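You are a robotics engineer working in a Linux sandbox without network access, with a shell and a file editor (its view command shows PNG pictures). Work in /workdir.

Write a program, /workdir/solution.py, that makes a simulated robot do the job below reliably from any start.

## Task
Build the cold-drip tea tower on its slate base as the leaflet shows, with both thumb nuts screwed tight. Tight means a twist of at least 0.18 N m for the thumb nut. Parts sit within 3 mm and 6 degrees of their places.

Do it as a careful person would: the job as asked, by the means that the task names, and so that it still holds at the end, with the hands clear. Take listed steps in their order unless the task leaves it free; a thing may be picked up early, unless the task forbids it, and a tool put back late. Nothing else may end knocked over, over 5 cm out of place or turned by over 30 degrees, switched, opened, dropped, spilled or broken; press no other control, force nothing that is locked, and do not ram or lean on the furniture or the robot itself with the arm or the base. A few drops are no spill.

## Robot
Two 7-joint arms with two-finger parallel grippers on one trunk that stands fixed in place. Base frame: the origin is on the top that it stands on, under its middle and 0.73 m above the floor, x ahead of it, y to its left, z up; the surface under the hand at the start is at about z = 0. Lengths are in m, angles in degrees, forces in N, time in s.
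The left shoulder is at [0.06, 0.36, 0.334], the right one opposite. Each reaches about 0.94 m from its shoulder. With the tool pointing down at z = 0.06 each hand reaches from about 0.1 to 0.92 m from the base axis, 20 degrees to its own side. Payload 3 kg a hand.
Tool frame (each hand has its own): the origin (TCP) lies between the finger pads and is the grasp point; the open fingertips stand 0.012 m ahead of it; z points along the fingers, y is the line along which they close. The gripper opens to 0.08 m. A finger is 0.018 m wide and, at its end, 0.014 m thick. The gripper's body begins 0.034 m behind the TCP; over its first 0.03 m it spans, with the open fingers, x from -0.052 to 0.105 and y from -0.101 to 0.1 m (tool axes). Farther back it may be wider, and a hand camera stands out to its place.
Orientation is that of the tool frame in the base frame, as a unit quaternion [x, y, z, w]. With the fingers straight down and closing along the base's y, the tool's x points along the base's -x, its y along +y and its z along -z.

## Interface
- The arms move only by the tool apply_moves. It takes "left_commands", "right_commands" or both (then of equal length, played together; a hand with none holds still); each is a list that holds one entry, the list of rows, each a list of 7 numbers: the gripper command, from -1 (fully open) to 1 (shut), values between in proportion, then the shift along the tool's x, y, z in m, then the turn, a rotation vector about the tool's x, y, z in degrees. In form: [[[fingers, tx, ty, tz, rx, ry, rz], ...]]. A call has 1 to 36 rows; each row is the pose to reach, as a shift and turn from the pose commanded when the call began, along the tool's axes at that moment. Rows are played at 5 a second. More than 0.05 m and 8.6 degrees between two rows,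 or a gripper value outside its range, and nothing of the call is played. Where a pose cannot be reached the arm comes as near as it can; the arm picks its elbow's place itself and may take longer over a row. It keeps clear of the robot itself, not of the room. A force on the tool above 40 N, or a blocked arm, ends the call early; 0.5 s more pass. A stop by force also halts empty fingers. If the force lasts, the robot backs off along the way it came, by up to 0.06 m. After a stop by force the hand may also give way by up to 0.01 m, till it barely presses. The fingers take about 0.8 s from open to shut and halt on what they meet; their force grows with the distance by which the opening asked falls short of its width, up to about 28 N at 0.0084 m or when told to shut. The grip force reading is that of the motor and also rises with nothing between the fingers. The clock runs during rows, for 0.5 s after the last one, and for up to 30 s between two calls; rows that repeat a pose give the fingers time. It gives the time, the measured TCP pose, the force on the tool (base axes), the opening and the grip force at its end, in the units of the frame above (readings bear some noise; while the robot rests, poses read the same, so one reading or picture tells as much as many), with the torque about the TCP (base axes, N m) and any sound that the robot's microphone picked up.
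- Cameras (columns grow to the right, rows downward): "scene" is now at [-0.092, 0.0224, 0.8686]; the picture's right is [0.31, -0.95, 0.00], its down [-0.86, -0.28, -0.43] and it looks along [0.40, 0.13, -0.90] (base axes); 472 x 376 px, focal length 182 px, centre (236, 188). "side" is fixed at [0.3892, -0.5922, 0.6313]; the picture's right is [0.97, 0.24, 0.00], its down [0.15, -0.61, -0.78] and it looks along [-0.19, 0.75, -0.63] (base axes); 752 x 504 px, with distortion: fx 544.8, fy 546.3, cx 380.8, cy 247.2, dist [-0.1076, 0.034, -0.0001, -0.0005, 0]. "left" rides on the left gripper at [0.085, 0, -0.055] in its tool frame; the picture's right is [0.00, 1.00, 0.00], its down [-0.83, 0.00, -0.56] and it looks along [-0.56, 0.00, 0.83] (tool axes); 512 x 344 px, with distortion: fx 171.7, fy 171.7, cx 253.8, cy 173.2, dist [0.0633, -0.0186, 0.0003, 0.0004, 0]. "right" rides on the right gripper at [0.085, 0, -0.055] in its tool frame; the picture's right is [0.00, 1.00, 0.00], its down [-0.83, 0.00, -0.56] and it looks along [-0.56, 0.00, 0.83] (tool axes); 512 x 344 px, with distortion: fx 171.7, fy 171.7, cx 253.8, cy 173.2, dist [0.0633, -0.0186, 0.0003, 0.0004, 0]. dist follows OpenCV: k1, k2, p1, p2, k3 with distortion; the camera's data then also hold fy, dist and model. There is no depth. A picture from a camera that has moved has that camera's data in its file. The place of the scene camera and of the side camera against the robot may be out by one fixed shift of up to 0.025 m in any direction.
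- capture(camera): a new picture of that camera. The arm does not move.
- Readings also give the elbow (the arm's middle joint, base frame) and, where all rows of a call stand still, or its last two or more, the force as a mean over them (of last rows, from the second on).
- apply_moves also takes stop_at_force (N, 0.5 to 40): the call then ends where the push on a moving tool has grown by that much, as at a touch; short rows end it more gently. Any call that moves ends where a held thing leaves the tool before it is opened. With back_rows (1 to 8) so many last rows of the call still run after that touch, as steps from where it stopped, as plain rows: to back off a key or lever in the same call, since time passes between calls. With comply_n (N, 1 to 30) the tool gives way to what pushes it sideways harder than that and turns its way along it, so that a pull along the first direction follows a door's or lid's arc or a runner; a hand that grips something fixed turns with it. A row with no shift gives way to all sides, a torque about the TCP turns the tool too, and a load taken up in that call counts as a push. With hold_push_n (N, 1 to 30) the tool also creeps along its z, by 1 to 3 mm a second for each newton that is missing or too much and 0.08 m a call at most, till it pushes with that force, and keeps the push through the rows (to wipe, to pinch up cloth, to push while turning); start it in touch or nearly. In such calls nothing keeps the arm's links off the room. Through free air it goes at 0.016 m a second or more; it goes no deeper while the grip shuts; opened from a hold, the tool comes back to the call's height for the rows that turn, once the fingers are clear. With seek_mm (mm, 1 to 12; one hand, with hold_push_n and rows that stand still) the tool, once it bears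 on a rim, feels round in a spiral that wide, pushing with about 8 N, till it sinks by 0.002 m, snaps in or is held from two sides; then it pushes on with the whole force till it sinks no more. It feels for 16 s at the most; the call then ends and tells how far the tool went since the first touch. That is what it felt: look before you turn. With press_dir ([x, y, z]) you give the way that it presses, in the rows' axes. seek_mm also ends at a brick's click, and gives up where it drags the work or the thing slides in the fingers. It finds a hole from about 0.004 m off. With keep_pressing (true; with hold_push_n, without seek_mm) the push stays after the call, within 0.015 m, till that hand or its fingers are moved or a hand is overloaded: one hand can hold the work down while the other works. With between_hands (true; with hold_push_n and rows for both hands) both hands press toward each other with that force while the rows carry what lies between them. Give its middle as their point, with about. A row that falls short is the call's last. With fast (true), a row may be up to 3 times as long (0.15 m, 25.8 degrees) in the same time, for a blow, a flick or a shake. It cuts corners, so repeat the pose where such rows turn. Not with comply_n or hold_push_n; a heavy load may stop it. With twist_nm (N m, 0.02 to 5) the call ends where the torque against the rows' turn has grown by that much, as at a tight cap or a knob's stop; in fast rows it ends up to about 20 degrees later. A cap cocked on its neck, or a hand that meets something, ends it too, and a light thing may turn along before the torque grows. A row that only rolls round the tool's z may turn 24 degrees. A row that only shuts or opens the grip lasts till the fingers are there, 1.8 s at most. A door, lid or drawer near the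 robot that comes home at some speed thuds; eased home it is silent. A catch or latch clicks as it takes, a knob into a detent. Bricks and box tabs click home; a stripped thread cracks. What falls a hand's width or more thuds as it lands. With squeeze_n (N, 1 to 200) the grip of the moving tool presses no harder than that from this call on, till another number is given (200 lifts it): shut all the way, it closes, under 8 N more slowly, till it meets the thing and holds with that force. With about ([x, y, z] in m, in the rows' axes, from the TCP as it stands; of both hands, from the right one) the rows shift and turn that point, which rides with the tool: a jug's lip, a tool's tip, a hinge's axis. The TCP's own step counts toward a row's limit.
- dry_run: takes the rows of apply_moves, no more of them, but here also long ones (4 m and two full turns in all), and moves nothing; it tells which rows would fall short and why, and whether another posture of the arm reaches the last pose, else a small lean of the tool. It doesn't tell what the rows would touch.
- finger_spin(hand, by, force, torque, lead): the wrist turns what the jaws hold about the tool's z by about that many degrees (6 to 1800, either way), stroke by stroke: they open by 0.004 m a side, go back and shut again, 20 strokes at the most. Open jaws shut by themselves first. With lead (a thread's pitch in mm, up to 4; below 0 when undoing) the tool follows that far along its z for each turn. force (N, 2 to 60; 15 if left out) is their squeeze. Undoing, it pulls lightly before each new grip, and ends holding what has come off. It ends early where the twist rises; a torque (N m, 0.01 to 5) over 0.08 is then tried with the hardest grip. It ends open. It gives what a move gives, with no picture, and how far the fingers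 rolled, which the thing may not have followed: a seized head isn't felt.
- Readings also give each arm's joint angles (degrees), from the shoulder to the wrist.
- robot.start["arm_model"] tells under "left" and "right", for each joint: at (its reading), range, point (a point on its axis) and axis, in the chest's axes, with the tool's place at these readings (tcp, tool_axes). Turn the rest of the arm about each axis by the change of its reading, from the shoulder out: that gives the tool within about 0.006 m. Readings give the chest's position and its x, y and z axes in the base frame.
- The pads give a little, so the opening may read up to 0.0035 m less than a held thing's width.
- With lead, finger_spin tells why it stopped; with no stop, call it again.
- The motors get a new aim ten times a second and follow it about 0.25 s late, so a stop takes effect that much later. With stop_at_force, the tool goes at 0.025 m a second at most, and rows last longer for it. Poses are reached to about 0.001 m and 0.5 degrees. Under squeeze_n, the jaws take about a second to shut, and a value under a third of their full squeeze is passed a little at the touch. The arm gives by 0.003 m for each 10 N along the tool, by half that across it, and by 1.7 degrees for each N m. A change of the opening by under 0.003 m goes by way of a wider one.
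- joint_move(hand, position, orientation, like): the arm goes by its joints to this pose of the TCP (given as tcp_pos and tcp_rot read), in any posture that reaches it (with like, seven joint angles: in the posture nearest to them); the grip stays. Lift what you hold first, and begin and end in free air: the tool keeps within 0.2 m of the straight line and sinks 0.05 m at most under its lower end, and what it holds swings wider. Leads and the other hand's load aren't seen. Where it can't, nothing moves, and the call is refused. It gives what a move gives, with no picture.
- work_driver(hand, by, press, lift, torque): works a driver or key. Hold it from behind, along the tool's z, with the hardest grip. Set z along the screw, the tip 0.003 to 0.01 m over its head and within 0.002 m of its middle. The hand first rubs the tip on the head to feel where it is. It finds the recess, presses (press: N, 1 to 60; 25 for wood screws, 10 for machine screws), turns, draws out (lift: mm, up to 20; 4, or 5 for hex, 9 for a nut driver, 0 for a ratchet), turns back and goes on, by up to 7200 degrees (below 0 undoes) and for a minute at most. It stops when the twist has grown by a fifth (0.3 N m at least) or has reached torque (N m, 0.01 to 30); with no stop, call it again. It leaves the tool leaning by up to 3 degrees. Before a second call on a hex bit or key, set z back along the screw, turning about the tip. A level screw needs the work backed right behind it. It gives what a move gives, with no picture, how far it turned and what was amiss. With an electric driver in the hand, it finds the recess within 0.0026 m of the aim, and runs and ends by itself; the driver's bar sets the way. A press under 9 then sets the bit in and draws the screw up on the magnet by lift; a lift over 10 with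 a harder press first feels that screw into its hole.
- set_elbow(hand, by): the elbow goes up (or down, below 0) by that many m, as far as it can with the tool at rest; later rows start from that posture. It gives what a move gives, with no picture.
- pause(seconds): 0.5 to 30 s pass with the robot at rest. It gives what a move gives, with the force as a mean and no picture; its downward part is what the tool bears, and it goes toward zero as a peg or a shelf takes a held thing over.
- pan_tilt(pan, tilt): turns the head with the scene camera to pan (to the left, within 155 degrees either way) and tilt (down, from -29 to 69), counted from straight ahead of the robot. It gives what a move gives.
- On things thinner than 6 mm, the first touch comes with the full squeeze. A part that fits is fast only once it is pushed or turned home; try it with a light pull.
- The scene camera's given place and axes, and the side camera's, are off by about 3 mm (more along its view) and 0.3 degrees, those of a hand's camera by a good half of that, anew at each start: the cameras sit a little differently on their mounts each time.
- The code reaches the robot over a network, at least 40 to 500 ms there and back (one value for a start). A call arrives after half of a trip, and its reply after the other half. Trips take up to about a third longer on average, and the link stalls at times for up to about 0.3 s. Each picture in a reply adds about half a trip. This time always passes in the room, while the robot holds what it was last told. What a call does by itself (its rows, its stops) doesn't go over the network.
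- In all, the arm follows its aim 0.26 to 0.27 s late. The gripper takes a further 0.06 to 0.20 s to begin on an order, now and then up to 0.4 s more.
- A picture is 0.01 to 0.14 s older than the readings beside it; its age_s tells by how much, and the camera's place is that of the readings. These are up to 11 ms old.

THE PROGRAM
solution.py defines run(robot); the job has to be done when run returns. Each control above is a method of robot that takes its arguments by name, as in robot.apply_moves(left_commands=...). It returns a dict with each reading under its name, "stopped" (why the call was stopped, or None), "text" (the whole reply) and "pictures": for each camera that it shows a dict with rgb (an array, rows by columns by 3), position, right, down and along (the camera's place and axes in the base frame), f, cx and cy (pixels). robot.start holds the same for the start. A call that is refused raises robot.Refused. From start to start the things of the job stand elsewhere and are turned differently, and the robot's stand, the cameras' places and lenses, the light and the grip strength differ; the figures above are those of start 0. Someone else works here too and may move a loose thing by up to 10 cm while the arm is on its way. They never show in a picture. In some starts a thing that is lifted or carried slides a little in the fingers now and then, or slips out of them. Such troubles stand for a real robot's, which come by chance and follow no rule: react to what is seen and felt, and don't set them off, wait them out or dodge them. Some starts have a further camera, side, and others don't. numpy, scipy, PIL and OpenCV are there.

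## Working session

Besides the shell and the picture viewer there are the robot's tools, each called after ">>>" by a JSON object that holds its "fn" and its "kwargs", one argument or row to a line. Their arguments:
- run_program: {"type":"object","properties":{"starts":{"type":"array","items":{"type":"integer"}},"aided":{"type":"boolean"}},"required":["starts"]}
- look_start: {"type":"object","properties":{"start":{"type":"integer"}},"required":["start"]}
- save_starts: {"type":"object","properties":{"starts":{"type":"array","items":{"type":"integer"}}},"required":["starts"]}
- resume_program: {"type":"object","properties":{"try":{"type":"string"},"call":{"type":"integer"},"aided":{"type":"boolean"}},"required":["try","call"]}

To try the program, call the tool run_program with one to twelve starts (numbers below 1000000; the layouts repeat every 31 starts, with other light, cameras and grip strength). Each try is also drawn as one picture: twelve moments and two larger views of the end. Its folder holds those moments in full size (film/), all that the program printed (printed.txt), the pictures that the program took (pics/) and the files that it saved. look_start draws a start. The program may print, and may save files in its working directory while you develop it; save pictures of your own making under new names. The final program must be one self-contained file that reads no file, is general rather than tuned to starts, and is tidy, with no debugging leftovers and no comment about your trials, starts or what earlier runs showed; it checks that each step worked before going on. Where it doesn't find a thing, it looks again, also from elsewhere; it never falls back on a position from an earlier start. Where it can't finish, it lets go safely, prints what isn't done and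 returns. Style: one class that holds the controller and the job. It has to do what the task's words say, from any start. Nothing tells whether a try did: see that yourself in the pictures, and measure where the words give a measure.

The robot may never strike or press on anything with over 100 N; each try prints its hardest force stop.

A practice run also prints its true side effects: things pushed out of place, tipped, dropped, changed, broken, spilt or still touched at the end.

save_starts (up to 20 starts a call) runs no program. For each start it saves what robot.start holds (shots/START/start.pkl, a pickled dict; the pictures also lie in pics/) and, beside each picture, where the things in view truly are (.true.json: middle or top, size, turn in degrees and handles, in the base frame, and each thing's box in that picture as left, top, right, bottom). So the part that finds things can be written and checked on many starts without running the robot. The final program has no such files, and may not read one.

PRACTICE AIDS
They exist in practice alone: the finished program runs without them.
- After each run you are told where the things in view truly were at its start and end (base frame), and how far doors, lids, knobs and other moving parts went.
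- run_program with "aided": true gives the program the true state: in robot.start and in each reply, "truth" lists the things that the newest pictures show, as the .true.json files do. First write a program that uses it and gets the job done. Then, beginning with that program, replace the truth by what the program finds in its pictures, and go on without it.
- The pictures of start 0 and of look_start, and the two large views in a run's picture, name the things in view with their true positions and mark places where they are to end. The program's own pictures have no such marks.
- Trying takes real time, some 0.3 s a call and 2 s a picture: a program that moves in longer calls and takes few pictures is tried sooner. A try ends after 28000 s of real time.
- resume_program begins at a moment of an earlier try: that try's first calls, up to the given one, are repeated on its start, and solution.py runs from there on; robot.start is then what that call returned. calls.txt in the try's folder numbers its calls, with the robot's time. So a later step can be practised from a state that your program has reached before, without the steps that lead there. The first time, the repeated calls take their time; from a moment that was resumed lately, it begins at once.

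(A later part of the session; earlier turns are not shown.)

```bash
cd /workdir && cat src/d_motion.py
```

```text
    # ------------------------------------------------------------------ kinematics

    @staticmethod
    def turn(axis, angle):
        """Rotation matrices about y or z, for any array of angles in radians."""
        c, s = np.cos(angle), np.sin(angle)
        o, l = np.zeros_like(c), np.ones_like(c)
        rows = (c, -s, o, s, c, o, o, o, l) if axis == "z" else (c, o, s, o, l, o, -s, o, c)
        return np.stack(rows, -1).reshape(np.shape(angle) + (3, 3))

    def attitude(self, yaw, lean=0.0):
        """The tool pointing down, turned by yaw; a positive lean raises its camera."""
        yaw, lean = np.broadcast_arrays(np.radians(yaw), np.radians(lean))
        return self.turn("z", yaw) @ self.turn("y", np.pi + lean)

    @staticmethod
    def yaw_and_lean(rot):
        return np.degrees(np.arctan2(-rot[0, 1], rot[1, 1])), np.degrees(np.arctan2(rot[2, 0], -rot[2, 2]))

    @staticmethod
    def bearing(hand, point):
        offset = np.asarray(point)[..., :2] - SHOULDER[hand][:2]
        return np.degrees(np.arctan2(offset[..., 1], offset[..., 0]))

    def twist(self, hand, point, yaw):
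        """The yaw counted from the arm's own direction, within the range of the last joint."""
        middle = -45 * SIDE[hand]
        return (yaw - self.bearing(hand, point) - middle + 180) % 360 - 180 + middle

    def frames(self, hand, joints):
        """Origins (n, 7, 3) and axes (n, 7, 3, 3) of the links for n postures."""
        origin = np.tile(SHOULDER[hand], (len(joints), 1))
        axes = np.tile(np.eye(3), (len(joints), 1, 1))
        origins, rotations = [], []
        for i, link in enumerate(LINKS):
            origin = origin + axes @ link
            axes = axes @ (self.turn("y", joints[:, i]) if i % 2 else self.turn("z", -SIDE[hand] * joints[:, i]))
            origins.append(origin)
            rotations.append(axes)
        return np.stack(origins, 1), np.stack(rotations, 1)

    def solve(self, hand, joints, points, rots, rounds):
        """The postures nearest to the given ones that reach the poses, and their room to the joint limits."""
        low, high = self.limits.T
        for _ in range(rounds + 1):
            origins, axes = self.frames(hand, joints)
            spin = -SIDE[hand] * axes[:, :, :, 2]
            spin[:, 1::2] = axes[:, 1::2, :, 1]
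            jacobian = np.concatenate([np.cross(spin, origins[:, 6:] - origins), 0.3 * spin], 2)
            error = np.hstack([points - origins[:, 6],
                               0.3 * Rotation.from_matrix(rots @ axes[:, 6].transpose(0, 2, 1)).as_rotvec()])
            for _ in range(2):
                square = jacobian.transpose(0, 2, 1) @ jacobian + 1e-5 * np.eye(6)
                step = (jacobian @ np.linalg.solve(square, error[..., None]))[..., 0]
                held = ((joints <= low) & (step < 0)) | ((joints >= high) & (step > 0))
                if not held.any():
                    break
                jacobian[held] = 0
            joints = np.clip(joints + step / np.maximum(1, np.abs(step).max(1, keepdims=True) / 0.4), low, high)
        room = np.degrees(np.minimum(joints - low, high - joints))
        room[:, 3] = np.minimum(room[:, 3], np.degrees(joints[:, 3]) - 40)
        return joints, np.where(np.linalg.norm(error, axis=1) < 0.002, room.min(1), -90.0)

    def posture(self, hand, points, yaws, leans):
        """Elbow-up postures for the poses, and their room to the joint limits in degrees."""
        seed = np.tile([0.0, 10, 0, 130, 0, 40, 0], (len(points), 1))
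        seed[:, 0] = -SIDE[hand] * self.bearing(hand, points)
        seed[:, 6] = SIDE[hand] * self.twist(hand, points, yaws)
        return self.solve(hand, np.radians(seed), points, self.attitude(yaws, leans), 14)

    # ------------------------------------------------------------------ clearance

    def balls(self, hand, joints, opening, load=None):
        """Centres (n, m, 3) and radii (m) of the balls that cover the arm and its load."""
        rows = ARM_BALLS + [(6, 0, s * (opening / 2 + y), z, r) for s in (-1, 1) for y, z, r in FINGER_BALLS]
        rows = np.array(rows + [(6, *ball) for ball in (load or [])])
        origins, axes = self.frames(hand, joints)
        link = rows[:, 0].astype(int)
        return origins[:, link] + np.einsum("nmij,mj->nmi", axes[:, link], rows[:, 1:4]), rows[:, 4]

    @staticmethod
    def distance(points, solids):
        """Distance from points to the nearest upright solid (x, y, yaw, half x, half y, rounding, foot, top)."""
        nearest = np.full(points.shape[:-1], np.inf)
        for x, y, yaw, half_x, half_y, rounding, foot, top in solids:
            dx, dy = points[..., 0] - x, points[..., 1] - y
            if half_x or half_y:
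                c, s = np.cos(np.radians(yaw)), np.sin(np.radians(yaw))
                dx, dy = np.abs(c * dx + s * dy) - half_x, np.abs(c * dy - s * dx) - half_y
                across = np.hypot(np.maximum(dx, 0), np.maximum(dy, 0)) + np.minimum(np.maximum(dx, dy), 0) - rounding
            else:
                across = np.hypot(dx, dy) - rounding
            along = np.maximum(foot - points[..., 2], points[..., 2] - top)
            outside = np.hypot(np.maximum(across, 0), np.maximum(along, 0))
            nearest = np.minimum(nearest, outside + np.minimum(np.maximum(across, along), 0))
        return nearest

    def robot_solids(self, hand, other_joints=None):
        """The mast, the arms' feet and the other arm."""
        other = HANDS[hand == "left"]
        solids = [(0, 0, 0, 0, 0, .055, 0, .09), (-.02, 0, 0, .09, .03, 0, .08, .11)]
        solids += [(-0.15 * (z + .05), 0, 0, 0, 0, .033, z, z + .1) for z in np.arange(.1, .9, .1)]
        for x, y, _ in SHOULDER.values():
            solids += [(x, y, 0, 0, 0, .072, 0, .06), (x, y, 0, 0, 0, .064, 0, .3), (x - .085, y, 0, .07, .095, 0, 0, .03),
                       (x - .07, y, 0, .07, .07, 0, 0, .13)]
        centres, radii = self.balls(other, self.joints(other)[None] if other_joints is None else other_joints, 0.08)
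        solids += [(x, y, 0, 0, 0, r, z - r, z + r) for (x, y, z), r in zip(centres[0], radii) if r > .024]
        return solids

    def clearance(self, hand, joints, solids, opening, load=None):
        """For each posture, the gap between the moving arm and the solids, the table or its own shoulder."""
        centres, radii = self.balls(hand, joints, opening, load)
        gaps = self.distance(centres[:, 4:], solids) - radii[4:]
        table = (centres[..., 2] - radii)[:, :len(ARM_BALLS)].min(1)
        own = np.linalg.norm(centres[:, 8:, None] - centres[:, None, :4], axis=3) - radii[8:, None] - radii[:4]
        return np.minimum(np.minimum(gaps.min(1), table), own.min((1, 2)) + 0.03)

    # ------------------------------------------------------------------ moving

    def call(self, control, **arguments):
        reply = getattr(self.robot, control)(**arguments)
        self.state.update(reply)
        return reply

    def pose(self, hand):
        return np.array(self.state[hand + "_tcp_pos"]), Rotation.from_quat(self.state[hand + "_tcp_rot"]).as_matrix()

    def joints(self, hand):
        return np.radians(self.state[hand + "_joint angles"])

    def play(self, hand, poses, **options):
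        """Moves the tool through the poses, one row each; returns why it was stopped, or None."""
        grip = float(np.clip(1 - self.opening[hand] / 0.04, -1, 1))
        for first in range(0, len(poses), 36):
            point, rot = self.pose(hand)
            part = poses[first:first + 36]
            rows = [[grip, *(rot.T @ (p - point)).tolist(), *Rotation.from_matrix(rot.T @ r).as_rotvec(degrees=True).tolist()]
                    for p, r in part]
            stopped = self.call("apply_moves", **{hand + "_commands": [rows]}, **options)["stopped"]
            if stopped or np.linalg.norm(self.pose(hand)[0] - part[-1][0]) > 0.008:
                return stopped or "not there"
        return None

    def line(self, start, end, step):
        """Poses along a straight line, no more than step apart."""
        turn = Rotation.from_matrix(start[1].T @ end[1]).as_rotvec()
        count = int(max(np.linalg.norm(end[0] - start[0]) / step, np.linalg.norm(turn) / 0.1) + 0.999) or 1
        return [(start[0] + (end[0] - start[0]) * t, start[1] @ Rotation.from_rotvec(turn * t).as_matrix())
                for t in np.arange(1, count + 1) / count]

    def slide(self, hand, point, rot=None, step=0.02, **options):
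        end = np.array(point, float), self.pose(hand)[1] if rot is None else rot
        return self.play(hand, self.line(self.pose(hand), end, step), **options)

    def within_reach(self, hand, way):
        """Pushes rows of (radius, bearing, height, twist, lean) out or in till the wrist can follow."""
        way = way.copy()
        twist, lean = np.radians(way[:, 3]), np.radians(way[:, 4])
        out = np.sin(lean) * np.cos(twist)
        flat = np.sqrt(1 - out ** 2)
        rise = way[:, 2] + 0.207 * np.cos(lean) + 0.088 * out * np.cos(lean) / flat - 0.334
        aside = (0.207 + 0.088 * out / flat) * np.sin(lean) * np.sin(twist)
        near, far = (np.sqrt(np.maximum(reach ** 2 - rise ** 2 - aside ** 2, 0.01)) for reach in (0.24, 0.69))
        offset = 0.207 * out - 0.088 * flat
        way[:, 0] = np.clip(way[:, 0], near - offset, far - offset)
        return way

    def polar(self, hand, point, yaw, lean):
        radius = np.linalg.norm(point[:2] - SHOULDER[hand][:2])
        return np.array([radius, self.bearing(hand, point), point[2], self.twist(hand, point, yaw), lean])

    def sweep(self, hand, corners, step):
        """Poses along arcs round the shoulder through the corners, easing into each."""
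        ways = []
        for a, b in zip(corners, corners[1:]):
            change = b - a
            length = np.linalg.norm([change[0], np.radians(change[1]) * max(a[0], b[0]), change[2]])
            angle = np.hypot(change[1] + change[3], change[4])
            if length > 1e-4 or angle > 0.1:
                count = int(1.2 * max(length / step, angle / 7.5)) + 2
                t = np.arange(1, count + 1) / count
                ways.append(a + np.outer(t - 0.19 * np.sin(2 * np.pi * t) / (2 * np.pi), change))
        way = np.vstack(ways) if ways else corners[-1][None]
        way[:-1] = self.within_reach(hand, way[:-1])
        bearing = np.radians(way[:, 1])
        points = np.column_stack([SHOULDER[hand][0] + way[:, 0] * np.cos(bearing),
                                  SHOULDER[hand][1] + way[:, 0] * np.sin(bearing), way[:, 2]])
        return list(zip(points, self.attitude(way[:, 1] + way[:, 3], way[:, 4])))

    def follow(self, hand, joints, poses):
        """The postures that the arm is expected to pass, or None where it could not follow."""
        passed = []
        for point, rot in poses:
            joints, room = self.solve(hand, joints.reshape(1, 7), point[None], rot[None], 3)
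            if room[0] < 0:
                return None
            passed.append(joints[0])
        return np.array(passed)

    def route(self, hand, point, yaw, lean, solids):
        """The lowest way over everything to the pose; failing that, the one with the widest gap."""
        start = self.polar(hand, self.pose(hand)[0], *self.yaw_and_lean(self.pose(hand)[1]))
        end = self.polar(hand, point, yaw, lean)
        step = 0.028 if self.load[hand] else 0.04
        best, widest = None, 0.002
        heights = [None] + [z for z in np.arange(0.1, 0.5, 0.04) if z > min(start[2], end[2])]
        for radius in (None, 0.33, 0.5):
            for height in heights:
                corners = [start, end]
                if height is not None:
                    over = np.array(corners)
                    over[:, 2] = np.maximum(height, over[:, 2])
                    middle = [] if radius is None else [np.array([radius, *corner[1:]]) for corner in over]
                    corners = [start, *self.within_reach(hand, np.array([over[0], *middle, over[1]])), end]
                elif radius is not None:
                    continue
                poses = [self.pose(hand)]
                for pose in self.sweep(hand, corners, step):
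                    poses += self.line(poses[-1], pose, 0.044) if self.apart(poses[-1], pose) else [pose]
                joints = self.follow(hand, self.joints(hand), poses)
                if joints is None:
                    continue
                gaps = self.clearance(hand, joints, solids, self.opening[hand], self.load[hand])
                points = np.array([p for p, _ in poses])
                away = np.minimum(np.linalg.norm(points - points[0], axis=1) * 0.3 + gaps[0],
                                  np.linalg.norm(points - points[-1], axis=1) * 0.3 + gaps[-1])
                tight = gaps < np.minimum(0.025, away - 0.002)
                if not tight.any():
                    return poses[1:]
                if gaps[tight].min() > widest:
                    best, widest = poses[1:], gaps[tight].min()
        return best

    @staticmethod
    def apart(a, b):
        return np.linalg.norm(a[0] - b[0]) > 0.045 or Rotation.from_matrix(a[1].T @ b[1]).magnitude() > 0.14
```

```bash
cd /workdir && cat src/e_vision.py
```

```text
    # ------------------------------------------------------------------ pictures

    def project(self, view, points, mount=None):
        """Pixels of points in the base frame, allowing for how the camera sits on its mount."""
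        mount = self.mount[view["hand"]] if mount is None else mount
        axes = cv2.Rodrigues(mount[3:])[0] @ np.array([view["right"], view["down"], view["along"]])
        local = (points @ axes.T - (axes @ view["position"] + mount[:3])).astype(points.dtype)
        depth = np.maximum(local[..., 2], 1e-4)
        x, y = local[..., 0] / depth, local[..., 1] / depth
        k1, k2, p1, p2, _ = map(float, view["dist"])
        square = np.minimum(x * x + y * y, 4.4)
        scale = 1 + square * (k1 + k2 * square) + 2 * np.clip(p1 * y + p2 * x, -0.01, 0.01)
        return np.stack([(x * scale + p2 * square) * view["f"] + view["cx"] - 0.5,
                         (y * scale + p1 * square) * view["fy"] + view["cy"] - 0.5], -1)

    @staticmethod
    def sample(image, pixels):
        """The image's values at an (n, m, 2) array of pixels; zero outside it."""
        return cv2.remap(image, np.clip(pixels, -9, 9999).astype(np.float32), None, cv2.INTER_LINEAR)

    def develop(self, hand, picture, tool, opening):
        """Adds to a picture what the hand leaves free of it and how well each pixel matches each colour."""
        view = dict(picture, hand=hand, tool=tool, rgb=picture["rgb"].astype(np.float32))
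        free = np.ones(view["rgb"].shape[:2], np.float32)
        for corners in HAND_HULLS:
            for side in (-1, 1):
                local = np.array([(x * half, side * (y + opening / 2), z) for half, y, z in corners for x in (-1, 1)])
                pixels = self.project(view, tool[0] + local @ tool[1].T)
                cv2.fillConvexPoly(free, cv2.convexHull(np.round(pixels).astype(np.int32)), 0)
        free[int(self.project(view, tool[0] + tool[1] @ PALM_EDGE)[1]):] = 0
        view["free"] = cv2.erode(free, np.ones((3, 3)), borderValue=0)

        logs = np.log(cv2.GaussianBlur(view["rgb"], (0, 0), 0.6) + 6)
        tints = np.dstack([logs[..., 0] - logs[..., 1], logs[..., 2] - logs[..., 1], logs.mean(2)])
        spots = self.project(view, np.stack(np.meshgrid(np.arange(0, .56, .005), np.arange(-.42, .62, .005), 0.0), -1)[:, :, 0])
        ground = self.sample(tints, spots)[self.sample(view["free"], spots) > 0.9]
        greenish = ground[(ground[:, 0] < -0.03) & (ground[:, 1] < -0.06)]
        tints -= np.median(greenish if len(greenish) > 50 else ground, axis=0)
        groove = cv2.morphologyEx(tints[..., 2], cv2.MORPH_BLACKHAT, np.ones((23, 23)))
        bare = (np.abs(tints[..., 0] - 0.01) < 0.06) & (np.abs(tints[..., 1] + 0.06) < 0.12) & (groove < 0.2) & (free > 0)
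        bare = cv2.erode(bare.astype(np.float32), np.ones((3, 3)))[..., None]
        table = cv2.stackBlur(bare * tints, (61, 61)) / (cv2.stackBlur(bare, (61, 61))[..., None] + 0.01)
        red, blue, light = np.moveaxis(tints - table, 2, 0)

        def above(values, low, high):
            return np.clip((values - low) / (high - low), 0, 1)

        neutral = above(blue + 0.5 * red, 0.07, 0.15) * above(red, -0.03, 0.03) * above(red, 0.27, 0.2)
        colours = {
            "wood": above(red, 0.15, 0.3) * above(red + 0.5 * blue, 0.04, 0.14),
            "brass": above(blue, -0.12, -0.3) * above(red, 0.06, 0.14) * above(red + 0.5 * blue, 0.22, 0.12),
            "cork": above(red, 0.07, 0.15) * above(blue, 0.06, 0) * above(blue, -0.45, -0.3) * above(red, 0.42, 0.32),
            "green": above(red, -0.06, -0.2) * above(blue, 0.04, -0.02),
            "blue": above(blue - red, 0.12, 0.3) * above(red, 0.03, -0.03) * above(blue, 0.02, 0.1),
            "grey": neutral * above(light, 0.1, -0.1),
            "white": neutral * above(light, 0, 0.2),
            "paper": above(red, 0.04, 0.09) * above(red, 0.3, 0.22) * above(blue, -0.06, 0),
            "dark": above(groove, 0.1, 0.6),
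        }
        colours["solid"] = np.maximum(colours["grey"], np.maximum(colours["brass"], above(light, -0.7, -1.1)))
        view["colours"] = {name: (image * view["free"]).astype(np.float32) for name, image in colours.items()}
        return view

    def likeness(self, kind, views, spots, foot=0.0):
        """How much the pictures look like the thing at each of the spots (x, y, yaw), and how many of them show it."""
        cos, sin = (f(np.radians(spots[:, 2:])).astype(np.float32) for f in (np.cos, np.sin))
        product, shown = np.ones((len(views), len(spots))), np.ones((len(views), len(spots)))
        for colour, share, *sizes in SIGNS[kind][2]:
            x, half_x, half_y, radius, height = np.array(sizes) / 1000
            loop = self.loop(x, half_x, half_y, radius, int(6 + 250 * (radius + half_x + half_y))).astype(np.float32)
            points = np.empty((len(spots), len(loop), 3), np.float32)
            points[..., 0] = spots[:, :1] + cos * loop[:, 0] - sin * loop[:, 1]
            points[..., 1] = spots[:, 1:2] + sin * loop[:, 0] + cos * loop[:, 1]
            points[..., 2] = foot + height
            for i, view in enumerate(views):
                pixels = self.project(view, points)
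                free = self.sample(view["free"], pixels).sum(1)
                mean = self.sample(view["colours"][colour], pixels).sum(1) / (free + 1e-3)
                product[i] *= np.clip(mean / share + (share < 0), 0.04, 1)
                shown[i] = np.minimum(shown[i], (free / len(loop)) ** 2)
        count = shown.sum(0)
        return (np.sqrt(product) * shown).sum(0) / (count + 0.15), count

    def search(self, kind, views, window, avoid=(), count=1):
        """The likeliest spots for the thing in a window (left, right, low y, high y), as (likeness, spot)."""
        step, yaws, _ = SIGNS[kind]
        step /= 1000
        grid = np.stack(np.meshgrid(np.arange(window[0], window[1], step), np.arange(window[2], window[3], step), yaws), -1)
        spots = grid.reshape(-1, 3)
        spots = spots[self.distance(spots * (1, 1, 0) + 0.005 * UP, avoid) > 0.008]
        scores = np.concatenate([self.likeness(kind, views, part)[0] for part in np.array_split(spots, len(spots) // 3000 + 1)])
        fine = np.linspace(-1, 1, 7)
        nudges = np.stack(np.meshgrid(fine * step, fine * step, fine * (yaws[1] - yaws[0]) if yaws[1:] else 0), -1).reshape(-1, 3)
        found = []
        for _ in range(count + 2):
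            near = spots[np.argmax(scores)] + nudges
            values = self.likeness(kind, views, near)[0]
            spot = np.average(near, axis=0, weights=np.exp(60 * (values - values.max())))
            found.append((values.max(), spot))
            scores[np.linalg.norm(spots[:, :2] - spot[:2], axis=1) < 0.027] = 0
        return sorted(found, key=lambda item: -item[0])[:count]

    # ------------------------------------------------------------------ outlines

    @staticmethod
    def loop(x, half_x, half_y, radius, count):
        """Evenly spaced points round a rectangle with rounded corners, in the plane z = 0."""
        angle = np.linspace(0.001, 2 * np.pi + 0.001, 241)
        normal = np.column_stack([np.cos(angle), np.sin(angle), 0 * angle])
        path = np.sign(normal) * (half_x, half_y, 0) + radius * normal + (x, 0, 0)
        length = np.r_[0, np.cumsum(np.linalg.norm(np.diff(path, axis=0), axis=1))]
        return np.column_stack([np.interp((np.arange(count) + 0.3) / count * length[-1], length, c) for c in path.T])

    @staticmethod
    def covered(drums, eye, points):
        """Whether the rays from the eye through the points meet the drums."""
        feet, tops = drums[:, 4], drums[:, 5]
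        levels = np.concatenate([feet + 1e-6, tops - 1e-6, np.arange(feet.min() + 1e-4, tops.max(), 0.0025)])
        rays = points - eye
        spots = eye[:2] + rays[:, None, :2] * ((levels - eye[2]) / rays[:, 2:])[..., None]
        inside = np.zeros(spots.shape[:2], bool)
        for x, half_x, half_y, radius, foot, top in drums[np.argsort(drums[:, 3] < 0, kind="stable")]:
            gap = np.hypot(np.maximum(np.abs(spots[..., 0] - x) - half_x, 0), np.maximum(np.abs(spots[..., 1]) - half_y, 0))
            inside[(gap <= abs(radius)) & (levels > foot) & (levels < top)] = radius >= 0
        return inside.any(1)

    def outline(self, drums, eye):
        """Points on the outline of the drums as seen from the eye, and their outward directions."""
        points, tangents = [], []
        for x, half_x, half_y, radius, foot, top in drums:
            radius = abs(radius)
            rim = self.loop(x, half_x, half_y, radius, int(30 + 1500 * radius + 1000 * (half_x + half_y)))
            along = np.roll(rim, 1, axis=0) - np.roll(rim, -1, axis=0)
            for z in (foot, top):
                points.append(rim + z * UP)
                tangents.append(along)
            away = np.hypot(eye[0] - x, eye[1])
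            if away > radius and not half_x:
                heights = np.arange(foot + 0.002, top, 0.003)
                for angle in np.arctan2(eye[1], eye[0] - x) + np.arccos(radius / away) * np.array([-1, 1]):
                    points.append(np.outer(heights, UP) + (x + radius * np.cos(angle), radius * np.sin(angle), 0))
                    tangents.append(np.tile(UP, (len(heights), 1)))
        points = np.vstack(points)
        across = np.cross(np.vstack(tangents), points - eye)
        across /= np.linalg.norm(across, axis=1, keepdims=True)
        sign = self.covered(drums, eye, points - 3e-4 * across) * 1.0 - self.covered(drums, eye, points + 3e-4 * across)
        return points[sign != 0], (across * sign[:, None])[sign != 0]

    def edges(self, shape, place, view, reach):
        """For the outline of a shape at a place: its points, the edge pixels found near them, normals and weights."""
        steps = np.arange(-reach - 3, reach + 3.1, 0.5)
        found = []
        for colour, drums in shape.items():
            points, across = self.outline(np.array(drums) / 1000, place[1].T @ (view["position"] - place[0]))
            pixels = self.project(view, place[0] + points @ place[1].T)
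            normals = self.project(view, place[0] + (points + 1e-4 * across) @ place[1].T) - pixels
            normals /= np.linalg.norm(normals, axis=1, keepdims=True) + 1e-9
            lines = pixels[:, None] + steps[:, None] * normals[:, None]
            rgb, match, free = (self.sample(image, lines) for image in (view["rgb"], view["colours"][colour], view["free"]))
            slope = np.linalg.norm(rgb[:, 4:-2] - rgb[:, 2:-4], axis=2) / (rgb.mean((1, 2))[:, None] + 30)
            gate = np.clip(match[:, :-6] - match[:, 6:], 0, 1) * (np.minimum(free[:, :-6], free[:, 6:]) > 0.9)
            offsets = steps[3:-3]
            best = np.argmax(np.minimum(slope, 0.5) * gate * np.exp(-0.5 * (offsets / reach) ** 2), axis=1)
            offset = offsets[best]
            for _ in range(3):
                pull = slope ** 3 * np.exp(-0.5 * ((offsets - offset[:, None]) / 0.9) ** 2) + 1e-12
                offset = pull @ offsets / pull.sum(1)
            each = np.arange(len(best))
            weight = np.minimum(2 * gate[each, best], 1) * np.minimum(slope[each, best] / 0.15, 1)
            seen = free[:, len(steps) // 2] > 0.9
            found.append(np.column_stack([points, pixels + offset[:, None] * normals, normals, weight])[seen])
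        return np.vstack(found)

    @staticmethod
    def shifted(place, change):
        """A place (origin, axes) after a shift and a turn in its own frame."""
        return place[0] + place[1] @ change[:3], place[1] @ cv2.Rodrigues(change[3:6])[0]

    def fit(self, shape, place, views, slack, reaches=(5, 2.5, 2), calibrate=False):
        """Moves a shape, within the slack of each of its six freedoms, till its outline lies on the pictures' edges.

        Returns the place and the share of the outline that was met.  With calibrate, the cameras' mounts move too.
        """
        spread = np.concatenate([slack, [0.5, 0.5], np.tile(MOUNT_SLACK, 2) * calibrate])
        change = np.zeros(len(spread))

        def misses(change, edges):
            origin, axes = self.shifted(place, change)
            parts = []
            for view, edge in zip(views, edges):
                i = HANDS.index(view["hand"])
                pixels = self.project(view, origin + edge[:, :3] @ axes.T, self.mount[view["hand"]] + change[8 + 6 * i:14 + 6 * i])
                parts.append(((edge[:, 3:5] - pixels) * edge[:, 5:7]).sum(1) - change[6 + i])
            return np.concatenate(parts)

        loose = np.flatnonzero(spread)
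        mounts = dict(self.mount)
        for reach in reaches:
            self.mount = {hand: mounts[hand] + change[8 + 6 * i:14 + 6 * i] for i, hand in enumerate(HANDS)}
            edges = [self.edges(shape, self.shifted(place, change), view, reach) for view in views]
            self.mount = mounts
            weights = np.concatenate([edge[:, 7] for edge in edges])
            miss = misses(change, edges)
            slopes = np.column_stack([miss - misses(change + 0.01 * spread * (np.arange(len(spread)) == i), edges)
                                      for i in loose]) * 100
            step = np.zeros(len(loose))
            for width in np.geomspace(reach, 0.35 * reach, 5):
                trust = weights / (1 + ((miss - slopes @ step) / width) ** 2) ** 2
                step = np.linalg.solve((slopes.T * trust) @ slopes + np.eye(len(loose)),
                                       (slopes.T * trust) @ miss - change[loose] / spread[loose])
            change[loose] += step * spread[loose]
        self.mount = {hand: mounts[hand] + change[8 + 6 * i:14 + 6 * i] for i, hand in enumerate(HANDS)}
        met = weights * (np.abs(miss - slopes @ step) < 1)
        return self.shifted(place, change), met.sum() / max(len(met), 30)
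```

```bash
cd /workdir && cat dev/vis.py dev/data.py dev/ss.py dev/build.sh tmp/det.py dev/survey1.py
```

```text
import sys,pickle,glob,types,time
sys.path[:0]=['/workdir/dev']
import numpy as np,cv2
from data import *
M=types.ModuleType('M'); exec(compile(''.join(open(f).read() for f in sorted(glob.glob('/workdir/src/[a-z]_*.py'))),'built','exec'),M.__dict__)
np.set_printoptions(precision=2,suppress=True,linewidth=200)
NAME={'slate base':'base','globe lid':'lid'}
class R: start=pickle.load(open('/workdir/shots/0/start.pkl','rb'))
def new(): return M.TeaTower(R)
def dev(T,d): return T.develop(d['cam'],d,d[d['cam']+'_pose'],d[d['cam']+'_w'])
def place(t): return np.array([*t['centre'][:2],t['foot_top_z'][0]]),M.TeaTower.turn('z',np.radians(t['yaw']))
def overlay(T,shape,pl,view,size=400,reach=2,pad=8):
    e=T.edges(shape,pl,view,reach)
    if not len(e): return np.zeros((size,size,3),np.uint8)
    px=T.project(view,pl[0]+e[:,:3]@pl[1].T); c=(px.min(0)+px.max(0))/2; sc=size/((px.max(0)-px.min(0)).max()+2*pad)
    A=np.array([[-sc,0,size/2+sc*c[0]],[0,-sc,size/2+sc*c[1]]])
    im=cv2.warpAffine((255*(view['rgb'][:,:,::-1]/255)**.7*(0.6+0.4*view['free'][...,None])).astype(np.uint8),A,(size,size),flags=cv2.INTER_CUBIC)
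    f=lambda p:tuple(np.round((A[:,:2]@p+A[:,2])*16).astype(int))
    for p,q,w in zip(px,e[:,3:5],e[:,7]):
        cv2.circle(im,f(p),20,(0,0,255),-1,cv2.LINE_AA,4)
        if w>0.3: cv2.circle(im,f(q),18,(0,255,0),-1,cv2.LINE_AA,4)
    return im
def grid(ims,cols,out='/workdir/tmp/a.png'):
    ims=list(ims)
    while len(ims)%cols: ims.append(ims[0]*0)
    cv2.imwrite(out,np.vstack([np.hstack(ims[i:i+cols]) for i in range(0,len(ims),cols)]))
import pickle,glob,numpy as np
def runs(pat): 
    for f in sorted(glob.glob(f'/workdir/runs/{pat}/shots.pkl')): yield f.split('/')[-2],pickle.load(open(f,'rb'))
def things(S):
    th={}
    for d in S:
        for t in d['truth'] or []: th[(t['name'],tuple(t['centre']))]=t
    return list(th.values())
"""contact sheet from a shots.pkl: ss.py pkl out cols scale idx..."""
import sys,cv2,numpy as np,pickle
S=pickle.load(open(sys.argv[1],'rb')); out,cols,sc=sys.argv[2],int(sys.argv[3]),float(sys.argv[4])
ims=[]
for i in ([int(a) for a in sys.argv[5:]] or range(len(S))):
    d=S[i]; im=d['rgb'][:,:,::-1]
    if d['cam'] in('left','right'): im=im[::-1,::-1]
    im=cv2.resize(im,(int(512*sc),int(344*sc)),interpolation=cv2.INTER_CUBIC if sc>1 else cv2.INTER_AREA)
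    cv2.putText(im,f"{i} {d.get('tag','')}",(5,20),0,0.6,(0,255,255),2); ims.append(im)
while len(ims)%cols: ims.append(np.zeros_like(ims[0]))
cv2.imwrite(out,np.vstack([np.hstack(ims[i:i+cols]) for i in range(0,len(ims),cols)]))
#!/bin/bash
cd /workdir; cat src/[a-z]_*.py "$@" > solution.py
import sys; sys.path.insert(0,'dev')
from vis import *
kinds=sys.argv[2:] or list(M.SIGNS); R_={}
for name,S in runs(sys.argv[1]):
    T=new(); TT=things(S); V=[dev(T,d) for d in S if d['tag']=='survey']
    lf=[t for t in TT if t['name']=='leaflet'][0]
    avoid=T.robot_solids('left')[:19]
    for k in kinds:
        tr=[t for t in TT if NAME.get(t['name'],t['name'])==k]; t0=time.time()
        f=T.search(k,V,(-.08,.72,-.5,.68) if k!='leaflet' else (.45,.8,-.35,.55),avoid+([] if k=='leaflet' else [(*lf['centre'][:2],lf['yaw'],.21,.0965,0,0,1)]),len(tr)+1)
        for i,(s,p) in enumerate(f):
            d=min(np.linalg.norm(p[:2]-t['centre'][:2]) for t in tr)
            if i<len(tr):
                dy=(p[2]-tr[0]['yaw']-90*(k=='leaflet')+90)%180-90 if k in('base','yoke','leaflet') else 0
                R_.setdefault(k,[]).append((s,d*1000,abs(dy),f[-1][0],time.time()-t0,*((p[:2]-tr[0]['centre'][:2])*1000*(len(tr)==1))))
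                if d>.012 or s<.4: print('BAD',name,k,round(s,2),p,tr[0]['centre'])
            elif s>.35 and k not in('base','leaflet'): print('  rival',name,k,round(s,2),p,min(TT,key=lambda t:np.linalg.norm(p[:2]-t['centre'][:2]))['name'])
for k,v in R_.items():
    v=np.array(v); print(f'{k:13s} score',np.percentile(v[:,0],[0,20,50]),'err',np.percentile(v[:,1],[50,100]),'yaw',v[:,2].max().round(1),'rival',np.percentile(v[:,3],[50,100]),'t',v[:,4].mean().round(2),v[:,5:].mean(0),v[:,5:].std(0))

import pickle, time
class Survey(TeaTower):
    def log(s,h,tag,want=None):
        p,R=s.pose(h); st=s.state
        print(f"{st['t']:6.1f} {h[0]} {tag:14s} p",np.round(p*1000,1),'e',None if want is None else np.round((p-want)*1000,1),'F',st[h+'_force'],'w',st[h+'_grip_width'],'q',np.round(st[h+'_joint angles']).astype(int))
    def cap(s,c,tag=''):
        o=s.call('capture',camera=c); d=dict(o['pictures'][c]); d['tag']=tag; d['cam']=c; d['truth']=o.get('truth')
        for h in HANDS: d[h+'_pose']=s.pose(h); d[h+'_w']=s.state[h+'_grip_width']
        s.shots.append(d); return d
    def solids(s,h):
        return s.robot_solids(h)+[(.3,.1,0,.4,.6,0,0,.14)]+[(.49+.15+z*.28,.1,0,.15-z*.28,.45,0,0,z+.0265) for z in np.arange(.1,.26,.0265)]
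    def go(s,h,p,yaw,lean=0):
        p=np.array(p,float)
        way=s.route(h,p,yaw,lean,s.solids(h))
        if way is None: print('NO ROUTE',h,p,yaw,lean); return False
        r=s.play(h,way+way[-1:]*2); s.log(h,f'go{len(way)} {r}',p)
        if not r and abs(s.state[h+'_joint angles'][4])>25: s.call('set_elbow',hand=h,by=0.2); s.log(h,'elbow',p)
        return True
    def view(s,h,cam,yaw,lean,tag):
        R=s.attitude(yaw,lean); p=np.array(cam)-R@[.085,0,-.055]
        q,room=s.posture(h,p[None],np.array([yaw]),np.array([lean]))
        if room[0]<2: print('NO POSTURE',h,cam,yaw,lean); return
        if s.go(h,p,yaw,lean): s.cap(h,tag)
    def park(s,h):
        p=np.array([0.3,0.64*SIDE[h],0.36]); s.go(h,p,s.bearing(h,p))
    def run(s):
        s.shots=[]
        b=[t for t in s.robot.start['truth'] if t['name']=='slate base'][0]; c=np.array(b['centre'][:2])
        try:
            for h in HANDS: s.slide(h,[*s.pose(h)[0][:2],0.36],step=0.04)
            s.park('right')
            for h,spots in (('left',[(.47,.42,0),(.25,.45,0),(.2,.1,-45),(.45,.12,-20)]),('right',[(.45,-.2,0),(.2,-.15,45)])):
                for x,y,yaw in spots: s.view(h,(x,y,.42),yaw,34,'survey')
                yb=s.bearing(h,c)
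                for dy,z,lean in((-90,.3,10),(90,.3,10),(0,.24,0)):
                    yaw=yb+dy; u=np.array([np.cos(np.radians(yaw)),np.sin(np.radians(yaw))])
                    s.view(h,(*(c-u*0.04),z),yaw,lean,'base')
                if h=='left': s.park(h)
        finally:
            pickle.dump(s.shots,open('shots.pkl','wb'))
def run(robot):
    np.set_printoptions(suppress=True,linewidth=200)
    import contextlib
    with open('log.txt','w') as f, contextlib.redirect_stdout(f): Survey(robot).run()
```

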